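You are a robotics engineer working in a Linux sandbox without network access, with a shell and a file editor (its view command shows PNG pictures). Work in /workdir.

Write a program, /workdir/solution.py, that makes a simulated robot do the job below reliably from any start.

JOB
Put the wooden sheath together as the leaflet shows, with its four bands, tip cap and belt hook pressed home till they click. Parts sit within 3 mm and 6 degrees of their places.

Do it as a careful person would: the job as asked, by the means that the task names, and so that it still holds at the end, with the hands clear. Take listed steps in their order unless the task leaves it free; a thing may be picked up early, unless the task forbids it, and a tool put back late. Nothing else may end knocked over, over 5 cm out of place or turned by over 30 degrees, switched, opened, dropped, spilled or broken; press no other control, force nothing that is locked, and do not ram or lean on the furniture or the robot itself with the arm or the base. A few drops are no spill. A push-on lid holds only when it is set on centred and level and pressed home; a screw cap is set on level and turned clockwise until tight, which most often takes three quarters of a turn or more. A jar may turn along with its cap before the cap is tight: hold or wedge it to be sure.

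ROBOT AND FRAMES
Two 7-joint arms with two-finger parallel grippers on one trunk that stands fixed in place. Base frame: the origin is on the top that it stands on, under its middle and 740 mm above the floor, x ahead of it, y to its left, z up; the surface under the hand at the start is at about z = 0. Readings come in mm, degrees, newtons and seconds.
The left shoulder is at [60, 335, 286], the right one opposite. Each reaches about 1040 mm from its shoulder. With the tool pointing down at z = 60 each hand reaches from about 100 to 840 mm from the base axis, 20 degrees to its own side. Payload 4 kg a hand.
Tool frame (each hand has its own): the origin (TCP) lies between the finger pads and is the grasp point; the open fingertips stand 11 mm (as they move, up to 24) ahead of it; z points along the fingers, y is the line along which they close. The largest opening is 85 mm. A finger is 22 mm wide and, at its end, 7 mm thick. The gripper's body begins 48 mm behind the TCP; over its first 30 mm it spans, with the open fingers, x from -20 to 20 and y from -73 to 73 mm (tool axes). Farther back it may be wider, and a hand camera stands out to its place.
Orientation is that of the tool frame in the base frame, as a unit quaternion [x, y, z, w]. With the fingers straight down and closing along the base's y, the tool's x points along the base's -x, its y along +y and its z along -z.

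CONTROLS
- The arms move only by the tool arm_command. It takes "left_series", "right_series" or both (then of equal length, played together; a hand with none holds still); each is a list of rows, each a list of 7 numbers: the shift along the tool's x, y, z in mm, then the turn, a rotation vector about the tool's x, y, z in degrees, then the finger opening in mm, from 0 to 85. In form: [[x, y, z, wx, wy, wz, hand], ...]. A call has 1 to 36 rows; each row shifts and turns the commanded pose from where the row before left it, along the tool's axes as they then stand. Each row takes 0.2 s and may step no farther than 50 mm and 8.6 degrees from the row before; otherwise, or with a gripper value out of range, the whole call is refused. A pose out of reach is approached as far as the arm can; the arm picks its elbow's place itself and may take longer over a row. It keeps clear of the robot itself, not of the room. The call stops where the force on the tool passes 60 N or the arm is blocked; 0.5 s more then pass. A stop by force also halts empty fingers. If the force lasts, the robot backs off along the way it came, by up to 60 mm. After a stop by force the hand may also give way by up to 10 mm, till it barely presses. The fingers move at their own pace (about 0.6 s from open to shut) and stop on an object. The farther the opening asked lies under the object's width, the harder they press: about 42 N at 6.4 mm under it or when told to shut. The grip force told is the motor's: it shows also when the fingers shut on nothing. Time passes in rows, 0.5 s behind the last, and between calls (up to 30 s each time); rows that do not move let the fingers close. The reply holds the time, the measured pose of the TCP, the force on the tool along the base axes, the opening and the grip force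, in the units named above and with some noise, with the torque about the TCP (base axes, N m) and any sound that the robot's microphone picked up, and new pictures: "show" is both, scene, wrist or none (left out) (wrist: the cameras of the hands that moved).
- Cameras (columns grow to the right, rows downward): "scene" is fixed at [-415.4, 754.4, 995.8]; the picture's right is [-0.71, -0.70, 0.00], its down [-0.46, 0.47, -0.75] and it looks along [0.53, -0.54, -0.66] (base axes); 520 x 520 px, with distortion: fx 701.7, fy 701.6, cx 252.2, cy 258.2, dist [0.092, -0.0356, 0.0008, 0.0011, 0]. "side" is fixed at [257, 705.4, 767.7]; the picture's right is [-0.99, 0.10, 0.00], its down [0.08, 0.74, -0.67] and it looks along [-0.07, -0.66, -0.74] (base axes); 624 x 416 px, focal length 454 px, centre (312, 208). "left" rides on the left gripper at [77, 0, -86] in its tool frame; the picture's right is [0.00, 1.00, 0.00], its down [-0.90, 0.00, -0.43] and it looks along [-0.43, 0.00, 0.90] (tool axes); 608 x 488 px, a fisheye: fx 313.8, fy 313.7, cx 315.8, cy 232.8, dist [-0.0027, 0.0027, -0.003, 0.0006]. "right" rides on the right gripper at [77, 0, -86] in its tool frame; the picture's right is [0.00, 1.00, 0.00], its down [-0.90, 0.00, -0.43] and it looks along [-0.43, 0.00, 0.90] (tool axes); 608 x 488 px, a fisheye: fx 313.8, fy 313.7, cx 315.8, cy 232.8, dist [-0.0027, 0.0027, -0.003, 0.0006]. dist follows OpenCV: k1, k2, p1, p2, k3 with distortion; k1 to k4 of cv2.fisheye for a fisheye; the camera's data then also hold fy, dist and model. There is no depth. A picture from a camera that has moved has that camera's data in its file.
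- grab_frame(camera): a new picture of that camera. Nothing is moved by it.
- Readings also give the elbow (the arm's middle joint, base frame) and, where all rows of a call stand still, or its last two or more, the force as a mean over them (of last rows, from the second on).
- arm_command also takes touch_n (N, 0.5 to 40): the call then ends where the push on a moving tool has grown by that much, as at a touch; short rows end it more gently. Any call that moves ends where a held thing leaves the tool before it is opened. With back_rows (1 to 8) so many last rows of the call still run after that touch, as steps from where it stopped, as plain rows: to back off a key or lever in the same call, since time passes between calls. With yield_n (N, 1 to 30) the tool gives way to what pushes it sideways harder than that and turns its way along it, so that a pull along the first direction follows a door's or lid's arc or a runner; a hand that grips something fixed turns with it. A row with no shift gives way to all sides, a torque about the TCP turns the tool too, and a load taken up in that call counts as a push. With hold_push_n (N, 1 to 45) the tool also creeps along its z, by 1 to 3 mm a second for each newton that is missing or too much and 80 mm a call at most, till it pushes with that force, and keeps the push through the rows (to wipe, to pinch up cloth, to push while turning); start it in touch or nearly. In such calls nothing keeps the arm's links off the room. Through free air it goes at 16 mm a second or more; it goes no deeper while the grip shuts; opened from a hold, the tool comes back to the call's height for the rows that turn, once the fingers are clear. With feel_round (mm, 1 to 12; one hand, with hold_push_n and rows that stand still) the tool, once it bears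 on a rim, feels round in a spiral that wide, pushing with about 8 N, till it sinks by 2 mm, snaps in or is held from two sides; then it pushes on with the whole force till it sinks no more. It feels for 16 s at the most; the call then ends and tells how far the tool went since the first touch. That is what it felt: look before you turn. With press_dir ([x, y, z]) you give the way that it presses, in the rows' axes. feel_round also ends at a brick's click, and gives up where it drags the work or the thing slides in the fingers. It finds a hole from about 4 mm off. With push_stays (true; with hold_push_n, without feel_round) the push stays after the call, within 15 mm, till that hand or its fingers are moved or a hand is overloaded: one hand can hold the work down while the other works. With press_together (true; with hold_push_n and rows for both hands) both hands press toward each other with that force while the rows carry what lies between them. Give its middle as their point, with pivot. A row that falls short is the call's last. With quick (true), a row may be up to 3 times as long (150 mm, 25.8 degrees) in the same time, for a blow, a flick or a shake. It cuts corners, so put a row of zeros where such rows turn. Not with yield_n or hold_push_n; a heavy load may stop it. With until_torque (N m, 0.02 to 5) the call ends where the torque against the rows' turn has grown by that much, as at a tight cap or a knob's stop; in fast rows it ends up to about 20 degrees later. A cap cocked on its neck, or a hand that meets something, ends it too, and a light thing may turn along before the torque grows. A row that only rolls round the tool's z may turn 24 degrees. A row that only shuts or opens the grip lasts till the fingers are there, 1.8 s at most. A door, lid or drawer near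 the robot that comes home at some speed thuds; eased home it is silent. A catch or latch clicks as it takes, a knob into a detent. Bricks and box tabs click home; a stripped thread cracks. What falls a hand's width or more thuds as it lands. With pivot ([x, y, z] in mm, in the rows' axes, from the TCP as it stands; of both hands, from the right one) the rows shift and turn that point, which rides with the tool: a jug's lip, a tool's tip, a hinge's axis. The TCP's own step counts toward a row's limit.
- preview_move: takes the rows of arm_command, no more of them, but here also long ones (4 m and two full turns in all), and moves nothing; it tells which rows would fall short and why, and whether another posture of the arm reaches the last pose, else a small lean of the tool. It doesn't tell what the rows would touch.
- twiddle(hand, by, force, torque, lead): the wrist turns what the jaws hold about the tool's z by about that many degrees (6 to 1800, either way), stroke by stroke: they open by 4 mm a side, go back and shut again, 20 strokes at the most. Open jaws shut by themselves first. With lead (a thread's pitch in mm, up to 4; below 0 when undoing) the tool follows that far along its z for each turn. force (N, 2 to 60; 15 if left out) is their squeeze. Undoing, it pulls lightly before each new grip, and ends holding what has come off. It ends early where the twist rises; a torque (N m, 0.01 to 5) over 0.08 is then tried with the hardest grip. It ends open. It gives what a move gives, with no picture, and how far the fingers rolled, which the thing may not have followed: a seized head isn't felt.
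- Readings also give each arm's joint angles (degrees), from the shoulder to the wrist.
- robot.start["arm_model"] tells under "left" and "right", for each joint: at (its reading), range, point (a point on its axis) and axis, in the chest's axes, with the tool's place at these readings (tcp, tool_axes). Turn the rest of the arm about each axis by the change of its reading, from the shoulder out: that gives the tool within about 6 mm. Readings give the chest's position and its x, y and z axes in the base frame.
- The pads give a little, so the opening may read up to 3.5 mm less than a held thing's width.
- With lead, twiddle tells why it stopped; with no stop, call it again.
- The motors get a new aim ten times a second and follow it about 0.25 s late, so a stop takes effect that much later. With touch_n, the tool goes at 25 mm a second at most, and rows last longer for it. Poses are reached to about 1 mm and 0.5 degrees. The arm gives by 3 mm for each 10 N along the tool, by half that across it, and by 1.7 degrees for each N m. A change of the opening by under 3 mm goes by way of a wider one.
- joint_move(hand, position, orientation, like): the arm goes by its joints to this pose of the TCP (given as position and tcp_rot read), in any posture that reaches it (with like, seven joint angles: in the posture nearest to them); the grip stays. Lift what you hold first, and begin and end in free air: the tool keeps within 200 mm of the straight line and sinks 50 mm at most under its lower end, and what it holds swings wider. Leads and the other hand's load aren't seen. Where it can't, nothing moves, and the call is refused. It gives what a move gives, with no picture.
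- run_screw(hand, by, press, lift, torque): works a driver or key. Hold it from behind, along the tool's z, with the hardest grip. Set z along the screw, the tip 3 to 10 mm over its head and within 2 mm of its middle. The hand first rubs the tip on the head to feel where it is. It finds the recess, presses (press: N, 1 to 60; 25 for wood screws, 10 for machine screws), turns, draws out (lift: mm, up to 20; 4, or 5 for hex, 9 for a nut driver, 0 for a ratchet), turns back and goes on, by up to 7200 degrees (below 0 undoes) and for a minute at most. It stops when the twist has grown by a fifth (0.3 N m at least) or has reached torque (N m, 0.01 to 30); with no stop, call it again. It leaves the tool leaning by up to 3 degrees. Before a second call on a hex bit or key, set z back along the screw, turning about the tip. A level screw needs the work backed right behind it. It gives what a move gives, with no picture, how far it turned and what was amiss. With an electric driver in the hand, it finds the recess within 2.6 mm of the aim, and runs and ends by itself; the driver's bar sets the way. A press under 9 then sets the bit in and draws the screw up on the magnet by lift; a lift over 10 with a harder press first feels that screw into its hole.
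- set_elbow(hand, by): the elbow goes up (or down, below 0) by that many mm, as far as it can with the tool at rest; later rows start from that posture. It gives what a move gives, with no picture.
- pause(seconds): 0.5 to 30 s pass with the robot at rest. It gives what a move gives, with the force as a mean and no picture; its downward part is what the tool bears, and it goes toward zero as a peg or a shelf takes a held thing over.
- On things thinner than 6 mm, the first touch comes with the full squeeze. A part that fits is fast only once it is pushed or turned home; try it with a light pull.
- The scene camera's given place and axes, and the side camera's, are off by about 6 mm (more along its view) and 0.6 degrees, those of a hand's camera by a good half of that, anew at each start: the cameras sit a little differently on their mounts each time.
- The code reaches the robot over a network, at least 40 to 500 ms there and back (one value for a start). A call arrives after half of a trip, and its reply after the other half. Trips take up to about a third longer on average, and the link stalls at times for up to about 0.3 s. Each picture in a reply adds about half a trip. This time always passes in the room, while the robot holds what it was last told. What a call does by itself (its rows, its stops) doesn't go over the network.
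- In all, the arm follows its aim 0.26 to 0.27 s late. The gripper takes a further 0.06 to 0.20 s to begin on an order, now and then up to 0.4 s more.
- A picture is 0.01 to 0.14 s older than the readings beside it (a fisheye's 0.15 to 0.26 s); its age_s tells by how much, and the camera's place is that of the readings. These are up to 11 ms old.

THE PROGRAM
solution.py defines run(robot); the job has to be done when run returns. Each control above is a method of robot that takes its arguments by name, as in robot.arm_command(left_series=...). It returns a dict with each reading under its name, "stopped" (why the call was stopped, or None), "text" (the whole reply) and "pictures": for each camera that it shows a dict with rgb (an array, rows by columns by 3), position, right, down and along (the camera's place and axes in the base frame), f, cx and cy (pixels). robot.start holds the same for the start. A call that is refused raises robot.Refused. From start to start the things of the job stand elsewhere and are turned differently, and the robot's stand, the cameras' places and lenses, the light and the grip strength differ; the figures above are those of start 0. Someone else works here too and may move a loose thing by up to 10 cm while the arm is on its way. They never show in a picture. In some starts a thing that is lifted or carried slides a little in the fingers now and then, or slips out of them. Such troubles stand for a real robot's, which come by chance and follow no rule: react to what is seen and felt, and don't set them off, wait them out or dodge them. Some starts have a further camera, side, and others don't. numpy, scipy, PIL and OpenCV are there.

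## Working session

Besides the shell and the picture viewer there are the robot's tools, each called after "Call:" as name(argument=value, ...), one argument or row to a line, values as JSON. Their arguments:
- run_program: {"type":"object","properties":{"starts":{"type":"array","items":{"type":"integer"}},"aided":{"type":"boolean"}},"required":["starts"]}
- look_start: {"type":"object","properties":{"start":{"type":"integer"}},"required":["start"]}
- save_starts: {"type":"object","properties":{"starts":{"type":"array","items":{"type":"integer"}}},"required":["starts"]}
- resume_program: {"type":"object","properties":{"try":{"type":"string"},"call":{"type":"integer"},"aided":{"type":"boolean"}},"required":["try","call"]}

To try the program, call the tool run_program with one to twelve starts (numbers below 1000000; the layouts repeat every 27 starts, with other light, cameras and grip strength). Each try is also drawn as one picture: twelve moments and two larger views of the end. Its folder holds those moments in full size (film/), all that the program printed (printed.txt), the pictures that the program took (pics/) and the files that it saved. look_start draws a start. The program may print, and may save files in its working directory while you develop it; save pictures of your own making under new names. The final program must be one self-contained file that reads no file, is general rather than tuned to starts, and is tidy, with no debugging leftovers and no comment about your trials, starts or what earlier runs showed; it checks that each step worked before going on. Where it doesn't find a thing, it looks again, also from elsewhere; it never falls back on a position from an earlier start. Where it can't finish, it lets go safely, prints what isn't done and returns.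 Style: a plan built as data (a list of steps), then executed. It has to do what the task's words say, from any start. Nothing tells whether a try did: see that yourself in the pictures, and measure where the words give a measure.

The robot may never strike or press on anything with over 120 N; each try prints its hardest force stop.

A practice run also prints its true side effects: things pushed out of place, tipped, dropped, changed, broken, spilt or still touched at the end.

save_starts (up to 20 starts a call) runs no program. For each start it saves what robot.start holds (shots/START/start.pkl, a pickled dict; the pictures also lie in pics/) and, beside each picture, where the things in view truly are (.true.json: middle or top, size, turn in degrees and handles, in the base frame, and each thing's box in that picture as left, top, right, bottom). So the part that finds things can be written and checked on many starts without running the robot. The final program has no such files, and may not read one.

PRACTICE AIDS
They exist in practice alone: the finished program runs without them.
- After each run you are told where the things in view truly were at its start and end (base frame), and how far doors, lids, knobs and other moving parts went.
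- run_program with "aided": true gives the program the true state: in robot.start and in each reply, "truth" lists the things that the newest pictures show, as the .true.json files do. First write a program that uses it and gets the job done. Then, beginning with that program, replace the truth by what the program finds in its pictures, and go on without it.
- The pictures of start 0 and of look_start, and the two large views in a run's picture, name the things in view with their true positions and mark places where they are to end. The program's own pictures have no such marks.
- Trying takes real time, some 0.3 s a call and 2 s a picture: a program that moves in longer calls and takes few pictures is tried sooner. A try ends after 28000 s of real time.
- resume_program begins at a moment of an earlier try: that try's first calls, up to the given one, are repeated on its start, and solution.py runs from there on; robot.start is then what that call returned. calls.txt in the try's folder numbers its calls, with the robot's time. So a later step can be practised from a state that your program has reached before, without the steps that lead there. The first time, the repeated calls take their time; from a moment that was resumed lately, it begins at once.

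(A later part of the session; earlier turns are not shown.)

```bash
cd /workdir; cat src/70_handling.py
```

```text
# ---------------------------------------------------------------- taking things up and putting them down

EASY_REACH = np.array([400.0, 0.0, 0.0])


@dataclass(eq=False)
class Grasp:
    """A hand with one of a thing's holds, where the thing has a certain pose."""
    hand: Hand
    hold: Hold
    pose: np.ndarray
    opening: float = WIDE_OPEN
    cost: float = 0.0

    @property
    def tool(self):
        return self.pose @ self.hold.pose


def grasp_costs(bench, room, hand, tools, width):
    """What it costs to have a hand at each tool pose, round something so wide, and how far to open it there."""
    costs, openings = np.full(len(tools), np.inf), np.full(len(tools), width + 16)
    able = np.flatnonzero((tools[:, 2, 2] < -0.48) & (np.abs(tools[:, 2, 1]) < 0.6))
    able = able[room.in_reach(hand.side, tools[able]) & room.in_reach(hand.side, shift(z=HOVER) @ tools[able])]
    effort = strain(hand.side, tools[able]) + 0.3 * (hand is not bench.active)
    marks = circle(60, 3) @ np.eye(2, 3)
    for other, tool, price in bench.setbacks:
        effort += price * (other is hand) * (norm(placed(tools[able], marks) - placed(tool, marks)).max(-1) < 25)
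    for slack, price, if_close in ((16, 0.0, 3.0), (8, 1.0, 1.5)) if len(able) else ():
        narrow, wide, body = room.hand_gaps(tools[able], width + slack, width)
        cost = np.where((narrow > 0.2) & (body > 2), effort + price + if_close * (wide < 0) + ramp(body, 20, 0), np.inf)
        better = cost < costs[able]
        costs[able[better]], openings[able[better]] = cost[better], width + slack
    return costs, openings


def grasp_table(bench, room, shape, poses, pairs=None):
    """The easiest grasp for each hand and hold (the rows) at each of some poses (the columns), with the other arm parked."""
    turned, table = np.array(poses)[:, None] @ np.array(shape.twins), []
    for hand, hold in pairs or itertools.product(bench.hands, HOLDS[shape]):
        tools = (turned @ hold.pose).reshape(-1, 4, 4)
        costs, openings = grasp_costs(bench, room, hand, tools, hold.width)
        across = np.isfinite(costs) & (hand.side * wrist_of(tools)[:, 1] < 0)
        if across.any():
            gaps = bench.parked_arms[hand.other].gap(hand.side, shift(z=HOVER) @ tools[across], hold.width + 16)
            costs[across] += np.where(gaps > 10, 2 * ramp(gaps, 50, 10), np.inf)
        costs, openings = costs.reshape(turned.shape[:2]), openings.reshape(turned.shape[:2])
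        table.append([Grasp(hand, hold, turned[i, j], openings[i, j], costs[i, j] + hold.cost / 2) for i, j in enumerate(costs.argmin(1))])
    return table


def costs_of(grasps):
    return np.vectorize(lambda grasp: grasp.cost, otypes=[float])(grasps)


def ends_at(bench, thing, goals):
    """For each hand and hold, the easiest grasp with which a thing can be left at one of some poses."""
    ends = [min(row, key=lambda grasp: grasp.cost) for row in grasp_table(bench, bench.room(thing), thing.shape, goals)]
    return [replace(end, cost=np.inf) if end.hold.rough else end for end in ends]


def ways_to_lie(shape):
    """A shape's steady rests, with each of its sides up that can be."""
    rests = []
    for rest in (rest @ shift(*shape.middle) @ look @ shift(*-shape.middle) for rest in shape.rests[:3] for look in shape.looks):
        if not any(np.allclose((rest @ twin)[2], other[2]) for twin in shape.twins for other in rests):
            rests.append(rest)
    return rests


def stations(room, shape, rests=None):
    """Poses on clear parts of the table's middle at which a thing may be put down for a while."""
    grid, poses = table_grid((420, 0), 240, 30).reshape(-1, 3), []
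    clear = cv2.distanceTransform((room.heights[0] == 0).astype(np.uint8), cv2.DIST_L2, 3)[tuple((grid[:, :2] - room.CORNER).astype(int).T)]
    worth = np.minimum(clear, 70) - 0.08 * norm(grid - (380, 0, 0)) - 1000 * (room.wall_gap(grid) < 150)
    for _ in range(5):
        spot = grid[worth.argmax()]
        worth -= 500 * (norm(grid - spot) < 110)
        poses += [shift(*spot) @ turn(z=yaw) @ rest for rest in rests or ways_to_lie(shape) for yaw in YAWS[::2]]
    poses = np.array(poses)
    return poses[room.gap(placed(poses, shape.skin)) > -0.5]


def plan_move(bench, thing, ends):
    """The grasp to take a thing with and the one to leave it with: one of its ends, or a station on the way there. None if there is no way."""
    room = bench.room(thing)
    for graze in (0, 2):
        takes = [row[0] for row in grasp_table(bench, bench.room(thing, graze), thing.shape, [thing.pose])]
        if np.isfinite(costs_of(takes).min()):
            break
    else:
        return None
    puts, values = list(ends), costs_of(ends)
    if (costs_of(takes) + values).min() > 7 and len(poses := stations(room, thing.shape)):
        table = grasp_table(bench, room, thing.shape, poses)
        costs = costs_of(table)
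        for _ in range(4):
            by_way_of = costs + (costs + values[:, None]).min(0) + 3
            for row in np.flatnonzero(by_way_of.min(1) < values):
                values[row], puts[row] = by_way_of[row].min(), table[row][by_way_of[row].argmin()]
    totals = costs_of(takes) + values
    return None if np.isinf(totals.min()) else (takes[totals.argmin()], puts[totals.argmin()])


def close_on(bench, hand, thing, hold):
    """Come down on a thing from over it and grip it."""
    tool = thing.pose @ hold.pose
    if hand.move(shift(z=16) @ tool, 10, touch_n=5) or hand.settle(shift(z=15) @ tool, 1.0) or hand.move(shift(z=1.5) @ tool, 5, touch_n=5):
        bench.setbacks.append((hand, tool, 5))
        raise Trouble(f"the fingers met something on their way to the {thing.shape.name}")
    hand.settle(tool, 0.7)
    hand.grip(0.0)
    if abs(hand.width - hold.width + 0.5) > 2.5:
        if not mix_up(bench, thing, hand.width - hold.width) and not thing.carrier:
            thing.lose()
        raise Trouble(f"the fingers hold {hand.width:.0f} mm of the {thing.shape.name}, not {hold.width:.0f}")


def mix_up(bench, thing, excess):
    """A band that is a size or two off in the fingers is another of the bands; tells whether the two were swapped."""
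    size = BANDS.index(thing.shape) - round(excess / 5) if thing.shape in BANDS else -1
    if not 0 <= size < len(BANDS) or thing.carrier or (other := bench.brass[size]).carrier or other is thing:
        return False
    thing.seat, thing.lost, other.seat, other.lost = other.seat, other.lost, thing.seat, thing.lost
    return True


def take(bench, thing, grasp):
    """Look at a thing from close over it and grip it; the fingers centre it."""
    hand, thing.pose = grasp.hand, grasp.pose
    hand.opening = grasp.opening
    bench.hover(hand, grasp.tool)
    thing.misses += 1
    confirm(bench, thing, hand.picture(), lengthwise=thing.shape is not SHEATH)
    moved = norm(thing.middle - placed(grasp.pose, thing.shape.middle))
    if moved > 10:
        raise Trouble(f"the {thing.shape.name} has shifted")
    if moved > 2:
        hand.move(shift(z=HOVER) @ thing.pose @ grasp.hold.pose)
    close_on(bench, hand, thing, grasp.hold)
    thing.ride(hand)
    thing.seat = from_six(to_six(thing.seat @ grasp.hold.pose) * (1, 0, 1, 0, 1, 0)) @ inverse(grasp.hold.pose)
    hand.load, hand.gripped, hand.grasp, thing.misses = thing, hand.width, grasp, 0


def lift(hand, by):
    if hand.rise(min(by, 6.0), 3) or hand.rise(by - 6, 12, still=1) or not hand.has_load():
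        raise Trouble(f"the {hand.load.shape.name} did not come up")


def look_in_hand(bench, hand, views):
    """Find how a thing sits in the fingers, in which it may have slid or tipped."""
    thing = hand.load
    others = [other for other in bench.known() if other.carrier and other is not thing]
    pose, support = fit(thing.shape, thing.pose, views, (0.5, 0.03, 0.1, 0.03, 1.0, 0.1), others=others, axes=hand.tool)
    if not hand.has_load() or (support < 0.25 and thing.shape is not PEG):
        raise Trouble(f"the {thing.shape.name} does not sit in the fingers as it should")
    if support > 0.3:
        thing.pose = pose


def let_go(hand, opening, carrier=None):
    """Open the fingers by degrees, so that the thing gets no jolt."""
    steps = hand.width + np.array([-3.1, 0, 3.1])
    hand.grip(*steps[steps > 3.1], max(opening, hand.width + 6.2))
    thing, hand.load = hand.load, None
    thing.ride(carrier)


def put_down(bench, grasp):
    hand, thing, pose = grasp.hand, grasp.hand.load, grasp.pose.copy()
    if thing is bench.body:
        pose[2, 3] = rest_height(bench, thing)
    tool = pose @ inverse(thing.seat)
    bench.hover(hand, tool)
    if not hand.move(shift(z=4) @ tool, 10, touch_n=4):
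        hand.settle(shift(z=3.5) @ tool, 1.0)
        hand.move(shift(z=-1 if thing is bench.body else -0.3) @ tool, 0.7, touch_n=6 if thing.shape.colour == "wood" else 2)
    if not hand.has_load() or hand.tool[2, 3] > tool[2, 3] + 8:
        raise Trouble(f"the {thing.shape.name} did not get down to the table")
    let_go(hand, grasp.opening)
    thing.pose = pose
    hand.rise(HOVER, 12)


def fetch(bench, thing, ends):
    """Get a thing into a hand, held as one of its ends needs, which is given; on the way it may be put down and taken anew."""
    for _ in range(12):
        if (thing.misses > 2 and thing is not bench.body) or not (move := plan_move(bench, thing, ends)):
            break
        first, last = move
        try:
            take(bench, thing, first)
        except NoWay:
            continue
        lift(first.hand, HOVER)
        if last in ends:
            return last
        put_down(bench, last)
    bench.blocked = thing
    raise Trouble(f"no way was found to move the {thing.shape.name}")


def carry(bench, thing, goals):
    put_down(bench, fetch(bench, thing, ends_at(bench, thing, goals)))


def stow(bench, hand, rests=None):
    """Put the held thing down on a clear part of the table."""
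    room, shape = bench.room(hand.load), hand.load.shape
    grasps = grasp_table(bench, room, shape, stations(room, shape, rests), [(hand, hand.grasp.hold)])[0]
    put_down(bench, min(grasps, key=lambda grasp: grasp.cost))


def gap_to(thing, points):
    return norm(placed(thing.pose, thing.shape.skin)[:, None] - points).min()


def rest_of(thing):
    """A thing's pose if it lay as it does now, but on the table at the origin."""
    return shift(*-thing.middle[:2], -placed(thing.pose, thing.shape.points)[:, 2].min()) @ thing.pose


def move_away(bench, thing, points, distance):
    """Carry a thing to the nearest free place that is this far from some points; tells whether there was a way."""
    room, steps, skin = bench.room(thing), table_grid((0, 0), 180, 15).reshape(-1, 3), thinned(thing.shape.skin, 8)
    spot, rest = thing.middle[:2], rest_of(thing)
    poses = np.array([shift(*step[:2] + spot) @ turn(z=yaw) @ rest for step in steps for yaw in (0, -20, 20)])
    skins = placed(poses, skin)
    free = (room.gap(skins) > -0.5) & (room.wall_gap(skins).min(1) > 100) & (cKDTree(points).query(skins)[0].min(1) > distance)
    effort = norm(skins - placed(thing.pose, skin)).max(1) + 0.6 * norm(skins.mean(1) - EASY_REACH)
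    goals = poses[free][np.argsort(effort[free])[:12]]
    if not len(goals) or not plan_move(bench, thing, ends_at(bench, thing, goals)):
        return False
    carry(bench, thing, goals)
    return True


def clear_round(bench, thing):
    """Move the nearest thing that can be moved away from another; tells whether there was one."""
    spot = thing.middle[None]
    near = [other for other in bench.loose() if other is not thing and gap_to(other, spot) < (70 if thing.misses <= 2 else 30)]
    for other in sorted(near, key=lambda other: gap_to(other, spot)):
        place = placed(other.pose, other.shape.skin)
        if move_away(bench, other, spot, max(gap_to(other, spot) + 25, 50)):
            if other.shape is SHEATH:       # which may have to go back there to be worked on
                move_away(bench, thing, place, 80)
            return True
    return False


def snatch(bench, thing):
    """Grip a small thing askew, as an arm best can, and put it down in easy reach; tells whether there was a way."""
    points, holds = placed(thing.pose, thing.shape.points), []
    yaws = YAWS[:1] if thing.shape is PEG and abs(thing.pose[2, 2]) > 0.9 else YAWS
    for yaw, lean, depth in itertools.product(yaws, (0, 30, -30, -45, -52, -60), (6, 2)):
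        width = np.ptp(points @ turn(z=yaw)[:3, 1])
        tool = shift(*thing.middle[:2]) @ turn(z=yaw) @ centred(lean * depth / 60, max(thing.middle[2] - depth, 0.6), 0, lean, width)
        holds.append(Hold(inverse(thing.pose) @ tool, width, width / 5 + 6 - depth))
    grasps = grasp_table(bench, bench.room(thing), thing.shape, [thing.pose], itertools.product(bench.hands, holds))
    grasp = min((row[0] for row in grasps), key=lambda grasp: grasp.cost)
    if np.isinf(grasp.cost):
        return False
    hand, thing.pose = grasp.hand, grasp.pose
    hand.opening, rest = grasp.opening, rest_of(thing)
    bench.hover(hand, grasp.tool)
    hand.move(grasp.tool, 5, touch_n=5)
    hand.grip(0.0)
    thing.ride(hand)
    hand.load, hand.gripped, hand.grasp = thing, HOLDS[PEG][0].width, grasp      # whatever is as wide as a peg counts as held
    lift(hand, HOVER)
    stow(bench, hand, [rest])
    thing.lose()
    return True


def nudge(bench, thing):
    """Push a thing a little way toward free room with the shut fingers, so that it comes to lie anew; tells whether there was a way."""
    points, options = placed(thing.pose, thing.shape.skin), []
    rooms, low, high = [bench.room()] + [bench.room(thing)] * 3, points[:, 2].min(), points[:, 2].max()
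    pushers = np.array([centred(0, max(0.6 * high + 0.4 * low - 2, 1.5), yaw, lean, 0) for yaw in YAWS[::2] for lean in (0, -30, 30, -55)])
    for way, hand in itertools.product(circle(1) @ np.eye(2, 3), bench.hands):
        far = norm(thing.middle + 35 * way - EASY_REACH)
        if rooms[1].gap(points + 35 * way, wide=False) > -1 and far < max(norm(thing.middle - EASY_REACH) + 5, 450):
            starts = shift(*thing.middle * (1, 1, 0) - (((thing.middle - points) @ way).max() + 20) * way) @ pushers
            costs = np.max([grasp_costs(bench, room, hand, shift(*15 * k * way) @ starts, 0)[0] for k, room in enumerate(rooms)], 0)
            costs += 2 * (1 + starts[:, 2, 2]) + far / 20 + (rooms[1].gap(points + 50 * way) < -1)
            options.append((costs.min(), hand, starts[costs.argmin()], way))
    cost, hand, start, way = min(options, key=lambda option: option[0], default=(np.inf,) * 4)
    if np.isinf(cost):
        return False
    hand.opening = 0.0
    bench.hover(hand, start)
    if not hand.move(start, 8, touch_n=4):
        hand.move(shift(*45 * way) @ start, 5, touch_n=8)
    hand.rise(HOVER, 12)
    thing.lose()
    return True


def make_room(bench):
    """Help the fingers get at a thing; each time, another remedy is tried first."""
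    thing = bench.blocked
    remedies = [clear_round] + [snatch] * (thing.shape.colour != "wood") + [nudge] * (thing is not bench.body)
    try:
        for _ in remedies:
            thing.remedies += 1
            if remedies[(thing.remedies - 1) % len(remedies)](bench, thing):
                return
    finally:
        thing.misses = 0
```

```bash
cd /workdir; cat src/75_joining.py src/90_plan.py
```

```text
# ---------------------------------------------------------------- pegs, front and hook: what goes in from above

PEG_SEATS = [shift(x, y, 12) for x, y in HOLES]
FRONT_SEAT = shift(z=BACK_HEIGHT)
HOOK_SEAT = shift(SLOT_X, 0, BACK_HEIGHT + SLOT_Z)


def sink(bench, hand, seat, depth, force):
    """Lower the held part into its seat on the body; where it lands on a rim, try a little aside, and at last feel round."""
    tool = bench.body.pose @ seat @ inverse(hand.load.seat)

    def is_in():
        if not hand.has_load():
            raise Trouble(f"the {hand.load.shape.name} slipped out of the fingers")
        return hand.tool[2, 3] - tool[2, 3] < 2.5

    if hand.move(shift(z=depth + 4) @ tool, 8, touch_n=4):
        raise Trouble(f"the {hand.load.shape.name} met something over its place")
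    for aside in [(0, 0), *circle(1.0, 5)[[0, 2, 4, 1, 3]], (0, 0)]:
        hand.rise(max(tool[2, 3] + depth + 2 - hand.tool[2, 3], 0), 2)
        hand.settle(shift(*aside, depth + 2) @ tool, 0.35)
        hand.rise(-depth - 3, 1.5, touch_n=force / 2)
        if is_in():
            return
    down = [float(value) for value in -hand.tool[2, :3]]
    bench.rig.play({hand: hand.tool[None]}, still=2, hold_push_n=force, feel_round=4, press_dir=down)
    if not is_in():
        hand.rise(depth + 6, 5)
        raise Trouble(f"the {hand.load.shape.name} did not go in")


def bring_over(bench, thing, seats, aside=0.0):
    """Fetch a part, bring it over the easiest of some seats and look at it and the body from there; gives grasp and seat."""
    locate(bench, bench.body, thing)
    end = fetch(bench, thing, ends_at(bench, thing, [bench.body.pose @ seat for seat in seats]))
    on_body = inverse(bench.body.pose) @ end.pose
    tools = [bench.body.pose @ shift(y=side * aside) @ on_body @ inverse(thing.seat) for side in (1, -1)]
    if not aside or not bench.go(end.hand, shift(z=HOVER) @ tools[1]):
        bench.hover(end.hand, tools[0])
    view = end.hand.picture()
    look_in_hand(bench, end.hand, [view])
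    confirm(bench, bench.body, view)
    return end, on_body


def clear_back(bench):
    """Find the front; if it has fallen onto the back, lay it aside."""
    body, front = bench.body, bench.front
    if front.lost:
        body.lose()
        locate(bench, front)
    if not lies_flat(front):
        beneath = shift(*front.pose[:2, 3]) @ turn(z=heading(front.pose))
        end = fetch(bench, front, [Grasp(hand, hold, front.pose) for hand, hold in itertools.product(bench.hands, HOLDS[FRONT])])
        body.pose = beneath if body.lost else body.pose
        stow(bench, end.hand)
        body.lose()


def free_holes(bench):
    taken = [peg.seat[:3, 3] for peg in bench.pegs if peg.carrier is bench.body]
    return [seat for seat in PEG_SEATS if all(norm(seat[:3, 3] - place) > 5 for place in taken)]


def count_pegs(bench):
    """Look slantwise at the back, so that a peg's dark top shows beside its hole, and note which holes have one."""
    view, body = look_at_body(bench, 30), bench.body
    tops = placed(body.pose @ np.array(PEG_SEATS), prism(circle(1.2, 6), 6.5, 6.5))
    for seat, top, dark in zip(PEG_SEATS, tops, view.sample(view.share("dark"), tops).mean(1)):
        there = [peg for peg in bench.pegs if not peg.lost and norm(peg.middle - top.mean(0)) < 10]
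        if there and dark < 0.25 and view.shows(top).all():
            there[0].lose()
        elif not there and dark > 0.7 and (lost := missing(bench.pegs)):
            lost[0].carrier, lost[0].seat, lost[0].lost = body, seat, False


def set_peg(bench):
    """Put one more peg in: first those that stand about on the back, last those that lie or have to be looked for."""
    peg = min((peg for peg in bench.pegs if peg.carrier is not bench.body), key=lambda peg: (peg.lost, peg.lost or -peg.middle[2]))
    if peg.lost:
        count_pegs(bench)
    if peg.carrier is bench.body:
        return
    end, seat = bring_over(bench, peg, free_holes(bench))
    sink(bench, end.hand, seat, 7, 8)
    let_go(end.hand, end.opening, bench.body)
    peg.seat = seat
    end.hand.rise(HOVER, 12)


def set_front(bench):
    count_pegs(bench)
    if free_holes(bench):
        raise Trouble("a peg does not stand in its hole")
    end, seat = bring_over(bench, bench.front, [FRONT_SEAT], aside=65)
    end.hand.move(shift(z=HOVER) @ bench.body.pose @ seat @ inverse(bench.front.seat), 15)
    sink(bench, end.hand, seat, 9, 8)
    let_go(end.hand, end.opening, bench.body)
    end.hand.rise(HOVER, 12)
    bench.body.shape = SHEATH
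    bench.things = [thing for thing in bench.things if thing.carrier is not bench.body]
    confirm(bench, bench.body, end.hand.picture())


def press_down(hand, force):
    """Press down gently with up to this force and ease off again."""
    hand.rise(-12, 0.7, touch_n=force)
    hand.rise(max(hand.reading("force")[2], 0) / 3, 0.7)


def set_hook(bench):
    end, seat = bring_over(bench, bench.hook, [HOOK_SEAT])
    hand, hook, clicks = end.hand, bench.hook, bench.rig.clicks
    sink(bench, hand, seat, 9, 8)
    if bench.rig.clicks == clicks:
        press_down(hand, 10)
    let_go(hand, end.opening, bench.body)
    hook.seat = seat
    hook.clicked = hook.home = bench.rig.clicks > clicks
    hand.rise(HOVER, 12)


def press_hook(bench):
    """Press on the hook's back with the shut fingers."""
    look_over(bench)
    hook, room = bench.hook, bench.room()
    if hook.carrier is not bench.body:
        return
    tools = np.array([grip_pose(placed(hook.pose, (0, 0, 19)), yaw, lean, 0) for yaw in YAWS for lean in (0, -15, 15)])
    costs = np.array([grasp_costs(bench, room, hand, tools, 0)[0] + 3 * (1 + tools[:, 2, 2]) for hand in bench.hands])
    side, i = np.unravel_index(costs.argmin(), costs.shape)
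    hand = bench.hands[side]
    hand.opening = 0.0
    bench.hover(hand, tools[i])
    confirm(bench, bench.body, hand.picture())
    hand.settle(shift(z=2) @ tools[i], 0.7, 10)
    clicks = bench.rig.clicks
    press_down(hand, 12 if hook.clicked else 20)
    hand.rise(HOVER, 12)
    hook.clicked = hook.home = hook.clicked or bench.rig.clicks > clicks
    if not hook.home:
        hook.ride(None)
        raise Trouble("the belt hook did not click home")
# ---------------------------------------------------------------- the plan

MOST_TRIES = 10     # of one step


@dataclass
class Step:
    name: str
    done: callable
    action: callable
    tries: int = 0


def inspect(bench):
    look_over(bench)
    bench.inspected = all(part.home for part in (*bench.brass, bench.hook))


def make_plan(bench):
    """The leaflet's steps in their order, each with the test that tells whether it is done."""
    def pegs_in():
        return sum(peg.carrier is bench.body for peg in bench.pegs)

    plan = [Step("find the leaflet", lambda: bench.wall is not None, find_room),
            Step("look the table over", lambda: bench.surveyed, survey)]
    plan += [Step("have the front at hand", lambda: bench.front not in bench.things or lies_flat(bench.front), clear_back)]
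    plan += [Step(f"put peg {count} in", lambda count=count: pegs_in() >= count, set_peg) for count in (1, 2, 3, 4)]
    plan += [Step("lay the front on the pegs", lambda: bench.body.shape is SHEATH, set_front)]
    for part in bench.brass:
        name = part.shape.name
        plan += [Step(f"slide {name} on", lambda part=part: part.carrier is bench.body, functools.partial(thread, part=part))]
        plan += [Step(f"square the halves with {name}", lambda: bench.squared, square_halves)] * (part is bench.brass[0])
        plan += [Step(f"press {name} home", lambda part=part: part.home, functools.partial(press, part=part))]
    return plan + [Step("put the belt hook in", lambda: bench.hook.carrier is bench.body, set_hook),
                   Step("press the belt hook home", lambda: bench.hook.home, press_hook),
                   Step("check the finished sheath", lambda: bench.inspected, inspect)]


def note_drops(bench):
    """Account for what has slipped out of the fingers."""
    for hand in bench.hands:
        if hand.load:
            hand.grip(0.0)
        if hand.load and not hand.has_load():
            thing, hand.load = hand.load, None
            if on_sheath(bench, thing):
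                thing.ride(bench.body)
            elif thing is bench.body and on_sheath(bench, hand.other.load):
                thing.ride(hand.other)
            else:
                thing.lose()


def set_aside(bench, hand):
    """Put the held thing back where it was taken from if that is clear, else on a clear spot, or failing that down where it is."""
    thing = hand.load
    try:
        if bench.room(thing).gap(placed(hand.grasp.pose, thing.shape.skin), wide=False) > -3:
            put_down(bench, hand.grasp)
        else:
            stow(bench, hand)
    except Trouble:
        hand.rise(-max(placed(thing.pose, thing.shape.points)[:, 2].min(), 0), 5, touch_n=4)
        let_go(hand, min(hand.width + 14, WIDE_OPEN))
        thing.lose()
        hand.rise(HOVER, 12)


def free_hands(bench):
    """After trouble: leave on the table whatever the hands hold, and draw them clear."""
    note_drops(bench)
    for hand in bench.hands:
        if not hand.load:
            hand.grip(hand.opening or min(hand.width + 14, WIDE_OPEN))
            hand.rise(max(70 - hand.tool[2, 3], 0), 12)
        elif on_sheath(bench, hand.load, -25) and not on_sheath(bench, hand.load):
            hand.move(shift(*35 * bench.body.pose[:3, 0]) @ hand.tool, 5, touch_n=10)
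    if any(on_sheath(bench, hand.load) for hand in bench.hands):
        lay_down(bench)
    for hand in sorted(bench.hands, key=lambda hand: hand.load is not bench.body):
        if hand.load:
            set_aside(bench, hand)


def note_parting(bench):
    """A sheath that has gone astray before any band was on it may have come apart, so it is put together anew."""
    body = bench.body
    if body.lost and body.shape is SHEATH and not any(part.carrier is body for part in bench.brass):
        body.shape = BACK
        bench.front.lose()
        bench.things += [bench.front, *bench.pegs]


def start_afresh(bench):
    """Trust no place any more, and look the table over again."""
    bench.doubted = [thing for thing in bench.known() if not thing.carrier]
    for thing in bench.doubted:
        thing.lost = True
    bench.surveyed = bench.stand_chosen = False


def heed_pops(bench, pops):
    """A pop means that some part has come loose, so the parts are pressed again till a click has made up for it."""
    clicked = [part for part in (*bench.brass, bench.hook) if part.clicked]
    all_fast = bench.rig.clicks - bench.rig.pops == len(clicked)
    for part in clicked:
        part.home = all_fast or (part.home and bench.rig.pops == pops)
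    bench.inspected &= bench.rig.pops == pops


def attempt(bench, name, action):
    """Tells whether an action went through without trouble."""
    try:
        action(bench)
    except Exception as trouble:
        print(f"{name}: {trouble}")
        return False
    return True


def recover(bench, failures):
    """Get ready to try a step again, after so many failures in a row."""
    if not attempt(bench, "free the hands", free_hands):
        attempt(bench, "free the hands", free_hands)
    if bench.blocked and not attempt(bench, "make room", make_room):
        attempt(bench, "free the hands", free_hands)
    bench.blocked = None
    note_parting(bench)
    if failures % 3 == 0:
        start_afresh(bench)


def run(robot):
    bench, failures = Bench(robot), 0
    plan = make_plan(bench)
    while (step := next((step for step in plan if not step.done()), None)) and step.tries < MOST_TRIES:
        step.tries, clicks, pops = step.tries + 1, bench.rig.clicks, bench.rig.pops
        attempt(bench, "unwind the arms", Bench.unwind)
        failures = 0 if attempt(bench, step.name, step.action) else failures + 1
        if failures:
            recover(bench, failures)
        if (bench.rig.clicks, bench.rig.pops) != (clicks, pops):
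            heed_pops(bench, pops)
    for hand in bench.hands:
        hand.rise(max(150 - hand.tool[2, 3], 0))
    left = [step.name for step in plan if not step.done()]
    print("Not done: " + ", ".join(left) if left else "The sheath is put together.")
```

```bash
cd /workdir; cat src/80_banding.py
```

```text
# ---------------------------------------------------------------- bands and cap: one hand holds the sheath, the other slides them on

TIP_X, TIP_Z = 335.0, 9.9
# For each part: where its origin is when it is home (x, z), how far its leading edge is ahead of that, and where the sheath is held.
BRASS_SEATS = {BANDS[0]: (77.5, 14.2, 7.5, 42), BANDS[1]: (142.5, 13.3, 7.5, 106), BANDS[2]: (207.5, 12.4, 7.5, 166),
               BANDS[3]: (267.5, 11.5, 7.5, 166), CAP: (315.0, 10.6, 0.0, 166)}
BALANCED_X = 106        # held nearer to the mouth than this, the sheath tips in the fingers
WAITING_X = 180.0       # where the first band is left while the sheath is taken anew by its mouth
LIFTS = 14.0, 45.0
BUTT = grip_pose((-16, 0, 0.5), 0, 0, 0)    # the shut fingers, upright behind the mouth


def holder_hold(x):
    """The hand leans toward the mouth, away from the other one."""
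    return Hold(low_corner(x, 1.5, 0, WORK_LEAN, wood_width(x)), wood_width(x))


def stand_costs(bench, room, holder, poses):
    """What it costs to work on the sheath at each of some poses, with this hand holding it and the arms not crossed."""
    needs = [(holder, holder_hold(x).pose, wood_width(x)) for x in (42, 106, 166)] + [(holder, BUTT, 0)] * (not bench.brass[0].home)
    places = [(shape, x, z + 1.5) for shape, (x, z, _, _) in BRASS_SEATS.items()] + [(BANDS[0], TIP_X + 25, TIP_Z + LIFTS[1])]
    needs += [(holder.other, shift(x, 0, z) @ HOLDS[shape][0].pose, HOLDS[shape][0].width) for shape, x, z in places]
    askew = np.abs(wrap(heading(poses) + 90 * holder.side))
    costs = np.where(askew < 50, askew / 100 + np.abs(wrap(heading(poses) - heading(bench.body.pose))) / 150, np.inf)
    for hand, tool, _ in needs:
        able = np.flatnonzero(np.isfinite(costs))
        costs[able[~room.in_reach(hand.side, poses[able] @ tool) | (wrist_of(poses[able] @ tool)[:, 0] < 180)]] = np.inf
    able = np.flatnonzero(np.isfinite(costs))
    costs[able[room.gap(placed(poses[able], thinned(SHEATH.skin, 12))) < -2]] = np.inf
    for hand, tool, width in needs:
        able = np.flatnonzero(np.isfinite(costs))
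        costs[able] += grasp_costs(bench, room, hand, poses[able] @ tool, width)[0] / 3
    return costs + norm(placed(poses, SHEATH.middle[None])[:, 0] - bench.body.middle) / 500


def best_stands(bench, room):
    """The easiest poses for working on the sheath, and what the very best costs."""
    spots, yaws = table_grid((460, 0), 260, 20).reshape(-1, 3), np.arange(-180, 180, 10)
    poses = np.array([shift(*spot) for spot in spots])[:, None] @ np.array([turn(z=yaw) @ SHEATH.rests[0] for yaw in yaws])
    poses = poses.reshape(-1, 4, 4)
    costs = np.min([stand_costs(bench, room, hand, poses) for hand in bench.hands], 0)
    return [poses[i] for i in np.argsort(costs)[:8] if costs[i] < costs.min() + 0.3], costs.min()


def clear_stand(bench):
    """Move one thing out of the best place for working on the sheath; tells whether that could be done."""
    for pose in best_stands(bench, bench.room(bare=True))[0][:1]:
        line = placed(pose, [(x, 0, 0) for x in range(-30, 440, 15)])
        in_the_way = [thing for thing in bench.loose() if thing is not bench.body and gap_to(thing, line) < 65]
        return any(move_away(bench, thing, line, 75) for thing in sorted(in_the_way, key=lambda thing: gap_to(thing, line)))
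    return False


def find_holder(bench):
    """The hand that is to hold the sheath; where the two hands cannot work well on it as it lies, it is first carried elsewhere."""
    body = bench.body
    for _ in range(5):
        locate(bench, body)
        room, holder = bench.room(body), bench.hands[int(heading(body.pose) > 0)]
        here = stand_costs(bench, room, holder, body.pose[None])[0]
        if np.isfinite(here) and bench.stand_chosen:
            return holder
        poses, cost = best_stands(bench, room)
        bench.stand_chosen = True
        if here > cost + 0.8:
            carry(bench, body, poses)
        elif np.isinf(here) and not clear_stand(bench):
            break
    raise Trouble("no place was found where both hands can work on the sheath")


def grasp_at(bench, hand, thing, hold):
    """The grasp of a thing where it lies on the table, be it the sheath or a part on it."""
    costs, openings = grasp_costs(bench, bench.room(bench.body), hand, (thing.pose @ hold.pose)[None], hold.width)
    return Grasp(hand, hold, thing.pose, openings[0], costs[0])


def place_on_sheath(bench, part):
    return (inverse(bench.body.pose) @ part.pose)[:3, 3]


def slide(bench, worker, x, z, y=0.0, **how):
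    """Move the held part to a place on the sheath; tells whether it was stopped."""
    return worker.move(bench.body.pose @ shift(x, y, z) @ inverse(worker.load.seat), **how)


def check_loads(bench):
    if not all(hand.has_load() for hand in bench.hands if hand.load):
        raise Trouble("something slipped out of the fingers")


def slide_along(bench, worker, x, z):
    """Slide the held part along the sheath; where it catches on an edge, back off and try a little to the side."""
    part = worker.load
    way = np.sign(x - place_on_sheath(bench, part)[0])
    for dy, dz in ((0, 0), (0, 1), (1, 0.5), (-1, 0.5), (0, -1), (0, 2), (2, 0), (-2, 0), (0, -2), (0, 3.5), (0, -3.5)):
        if dy or dz:
            slide(bench, worker, place_on_sheath(bench, part)[0] - 4 * way, z + dz, dy, step=2)
        stopped = slide(bench, worker, x, z + dz, dy, step=5, touch_n=5)
        check_loads(bench)
        if not stopped or (x - place_on_sheath(bench, part)[0]) * way < 1:
            return
    raise Trouble(f"the {part.shape.name} is stuck on the sheath")


def shove(bench, worker, force):
    """Push the held part toward the mouth till it resists with this force, or pull if that is below 0; tells whether it resisted."""
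    worker.ease()
    way = -np.sign(force) * bench.body.pose[:3, 0]
    stopped = worker.move(shift(*(1.3 * abs(force) + (10 if force > 0 else 3)) * way) @ worker.tool, 0.8, touch_n=abs(force))
    check_loads(bench)
    return bool(stopped)


def push_home(bench, worker):
    """Press the held part against its seat till it clicks; one that has clicked before need only stand a light pull."""
    part, rig, clicks = worker.load, bench.rig, bench.rig.clicks
    x, z, _, _ = BRASS_SEATS[part.shape]
    if place_on_sheath(bench, part)[0] > x + 7:
        slide_along(bench, worker, x + 4, z)
    for force in (6, 9):
        if rig.clicks == clicks:
            shove(bench, worker, force)
        if rig.clicks > clicks or (part.clicked and shove(bench, worker, -3)):
            part.clicked, part.home, part.pulled = True, True, rig.clicks == clicks
            return


def on_sheath(bench, part, margin=10.0):
    if part not in bench.brass:
        return False
    x, y, z = place_on_sheath(bench, part)
    return 60 < x < TIP_X - margin and abs(y) < 10 and abs(z - 12) < 10


def leave_on_sheath(bench, worker):
    part = worker.load
    x, z, _, _ = BRASS_SEATS[part.shape]
    let_go(worker, worker.width + 12, bench.body)
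    part.seat = shift(x if part.home else max(part.seat[0, 3], x), 0, z)


def lay_down(bench):
    """Lower the sheath gently to where it lay, together with a loose part that a hand may hold on it, and draw both hands clear."""
    body, worker = bench.body, bench.body.carrier.other
    if worker.load and worker.load.home:
        leave_on_sheath(bench, worker)
    hands = [hand for hand in bench.hands if hand.load is body or on_sheath(bench, hand.load)]
    floor = 1.8 if any(hand.load is not body for hand in hands) else rest_height(bench, body)
    back = np.clip((body.carrier.grasp.pose - body.pose)[:2, 3], -10, 10)
    for aside, stop, step in ((back, floor + 4, 6.0), ((0, 0), floor - 1, 0.7)):
        gripped_at = placed(inverse(body.pose), body.carrier.tool[:3, 3])[0]
        move = np.r_[aside, min(stop - placed(body.pose, (gripped_at, 0, 0))[2], -0.01)]
        steps = np.linspace(0, move, int(np.ceil(norm(move) / step)) + 1)[1:]
        if bench.rig.play({hand: np.array([shift(*each) @ hand.tool for each in steps]) for hand in hands}, touch_n=7):
            break
    body.ride(None)
    for hand in sorted(hands, key=lambda hand: hand.load is body):
        if hand.load is body:
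            let_go(hand, hand.width + 12)
        else:
            leave_on_sheath(bench, hand)
    body.pose = shift(*body.pose[:2, 3], floor) @ turn(z=heading(body.pose))
    rise_together(bench, [hand for hand in bench.hands if hand in hands or not hand.load], HOVER, 12)


def rise_together(bench, hands, by, step):
    heights = np.linspace(0, by, int(np.ceil(by / step)) + 1)[1:]
    bench.rig.play({hand: np.array([shift(z=z) @ hand.tool for z in heights]) for hand in hands}, still=1)


def thread(bench, part):
    """Bring a band or the cap over the tip of the lifted sheath, and home if the holding hand leaves room for that."""
    body = bench.body
    locate(bench, part)
    holder = find_holder(bench)
    look_over(bench)
    if not all(earlier.home for earlier in bench.brass[:bench.brass.index(part)]):
        return
    worker, hold = holder.other, HOLDS[part.shape][0]
    x, z, lead, held_at = BRASS_SEATS[part.shape]
    ends = [Grasp(hand, each, part.pose, cost=0.0 if (hand, each) == (worker, hold) else np.inf)
            for hand, each in itertools.product(bench.hands, HOLDS[part.shape])]
    fetch(bench, part, ends)
    before_tip = shift(TIP_X + lead + 12, 0, TIP_Z)
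    bench.hover(worker, shift(z=LIFTS[1]) @ body.pose @ before_tip @ hold.pose)
    room = bench.room(body)
    low = shift(z=LIFTS[0]) @ body.pose @ before_tip
    clear = room.gap(placed(low, part.shape.skin)) > 3 and min(room.hand_gaps(low @ hold.pose, hold.width, hold.width)) > 3
    take(bench, body, grasp_at(bench, holder, body, holder_hold(max(held_at, BALANCED_X))))
    lift(holder, LIFTS[0] if clear else LIFTS[1])
    if worker.move(body.pose @ before_tip @ inverse(part.seat), 10, still=1, touch_n=5):
        raise Trouble(f"the {part.shape.name} met something before the tip")
    views = [holder.picture(), worker.picture()]
    look_in_hand(bench, holder, views)
    look_in_hand(bench, worker, views[1:])
    worker.settle(body.pose @ shift(TIP_X + lead + 4, 0, TIP_Z) @ inverse(part.seat), step=5)
    slide_along(bench, worker, TIP_X + lead - 6, TIP_Z)
    if lead:
        slide_along(bench, worker, TIP_X + lead - 16, z + 0.3)
    if held_at < BALANCED_X:
        bench.squared = False
        slide_along(bench, worker, WAITING_X, z + 0.3)
    else:
        push_home(bench, worker)
    lay_down(bench)


def take_both(bench, part, held_at, height):
    """Take hold of the sheath and of a part that is on it, and lift them; gives the hand that has the part."""
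    body, holder = bench.body, find_holder(bench)
    worker, hold = holder.other, HOLDS[part.shape][0]
    look_over(bench)
    if part.carrier is not body:
        raise Trouble(f"the {part.shape.name} is not on the sheath")
    take(bench, body, grasp_at(bench, holder, body, holder_hold(held_at)))
    worker.grasp = grasp_at(bench, worker, part, hold)
    worker.opening = worker.grasp.opening
    bench.hover(worker, worker.grasp.tool)
    close_on(bench, worker, part, hold)
    part.ride(worker)
    worker.load, worker.gripped = part, worker.width
    rise_together(bench, bench.hands, height, min(height / 2, 6))
    check_loads(bench)
    return worker


def square_halves(bench):
    """The front has some play on its pegs, and the first band holds only where the halves lie flush.

    So that band is pressed home while the halves are free to slide, and butt with their mouth against the other hand's fingers.
    """
    body, band = bench.body, bench.brass[0]
    x, z, _, held_at = BRASS_SEATS[band.shape]
    worker = take_both(bench, band, held_at, 1.5)
    if place_on_sheath(bench, band)[0] > x + 6:
        slide_along(bench, worker, x + 4, z)
    holder, butt = worker.other, body.pose @ BUTT
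    let_go(holder, holder.width + 12, worker)
    holder.rise(HOVER, 12)
    holder.opening = 0.0
    if holder.move(shift(z=HOVER) @ butt, 15, still=2) or holder.move(butt, 5, touch_n=4):
        raise Trouble("the fingers met something behind the sheath's mouth")
    push_home(bench, worker)
    body.pose = body.pose @ shift(place_on_sheath(bench, band)[0] - x)
    bench.squared = True
    lay_down(bench)


def press(bench, part):
    """Press home a part that is on the sheath; one that will not click is taken off again."""
    x, z, _, held_at = BRASS_SEATS[part.shape]
    worker = take_both(bench, part, held_at, 1.5)
    push_home(bench, worker)
    if not part.home:
        slide_along(bench, worker, max(x + 4, WAITING_X), z)
    lay_down(bench)
    if not part.home:
        take_off(bench, part)


def take_off(bench, part):
    """A part fits only one way round, which does not show; so put it aside, to be threaded the next way."""
    _, z, lead, held_at = BRASS_SEATS[part.shape]
    worker = take_both(bench, part, max(held_at, BALANCED_X), LIFTS[1])
    slide_along(bench, worker, TIP_X + lead + 15, z)
    lay_down(bench)
    stow(bench, worker)
    part.pose = part.pose @ part.shape.looks[-1 - part.turnings % 2]
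    part.clicked, part.turnings = False, part.turnings + 1


def brass_along(view, pose, xs):
    """How much the sheath's top looks like brass at some places along it: yellower than the wood, or white with a glint."""
    heights = np.interp(xs, (77, 325), (29.5, 22))
    strip = placed(pose, [np.c_[xs, np.full(len(xs), y), heights] for y in range(-10, 11, 2)])
    tones = [view.sample(np.ascontiguousarray(tone), strip) for tone in view.tones]
    red, yellow, light = (tone - np.median(tone[:, xs < 300]) for tone in tones)
    brass = np.maximum(ramp(yellow, 0.04, 0.16), ramp(red, -0.04, -0.1) * ramp(light, 0, 0.1) * grown(ramp(yellow, 0.1, 0.2), 12))
    return closed(brass.astype(np.float32), 3).mean(0)


def look_over(bench):
    """Find where along the sheath each brass part is, and whether the hook stands in its slot."""
    body, view, xs = bench.body, look_at_body(bench), np.arange(50, 400, 0.5)
    brass = brass_along(view, body.pose, xs)
    for part in [part for part in bench.brass[::-1] if part.carrier is body]:
        (x, z, lead, _), half = BRASS_SEATS[part.shape], round(np.ptp(part.shape.points[:, 0]))
        match = np.convolve(brass, np.r_[np.full(6, -1 / 12), np.full(2 * half + 1, 0.5 / half), np.full(6, -1 / 12)], "same")
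        places = xs - part.shape.middle[0]
        likely = 0.17 * (np.abs(places - x - 0.5) < 1.6)        # where glints blur a part's ends, its seat is the best guess
        best = np.where((places > x - 4) & (places - lead < TIP_X), match + likely, 0).argmax()
        if match[best] > 0.25:
            brass[max(best - half, 0):] = 0
            part.home = part.home and (part.pulled or places[best] < x + 3)
            part.seat = shift(x if part.home else max(places[best] - 0.5, x), 0, z)
        elif not part.home:
            part.lose()
    if bench.hook.carrier is body:
        right, high = (likeness(view, HOOK, shift(z=z) @ bench.hook.pose, 1)[0] for z in (0, 8))
        if right < max(high, 0.3):
            bench.hook.lose()
```

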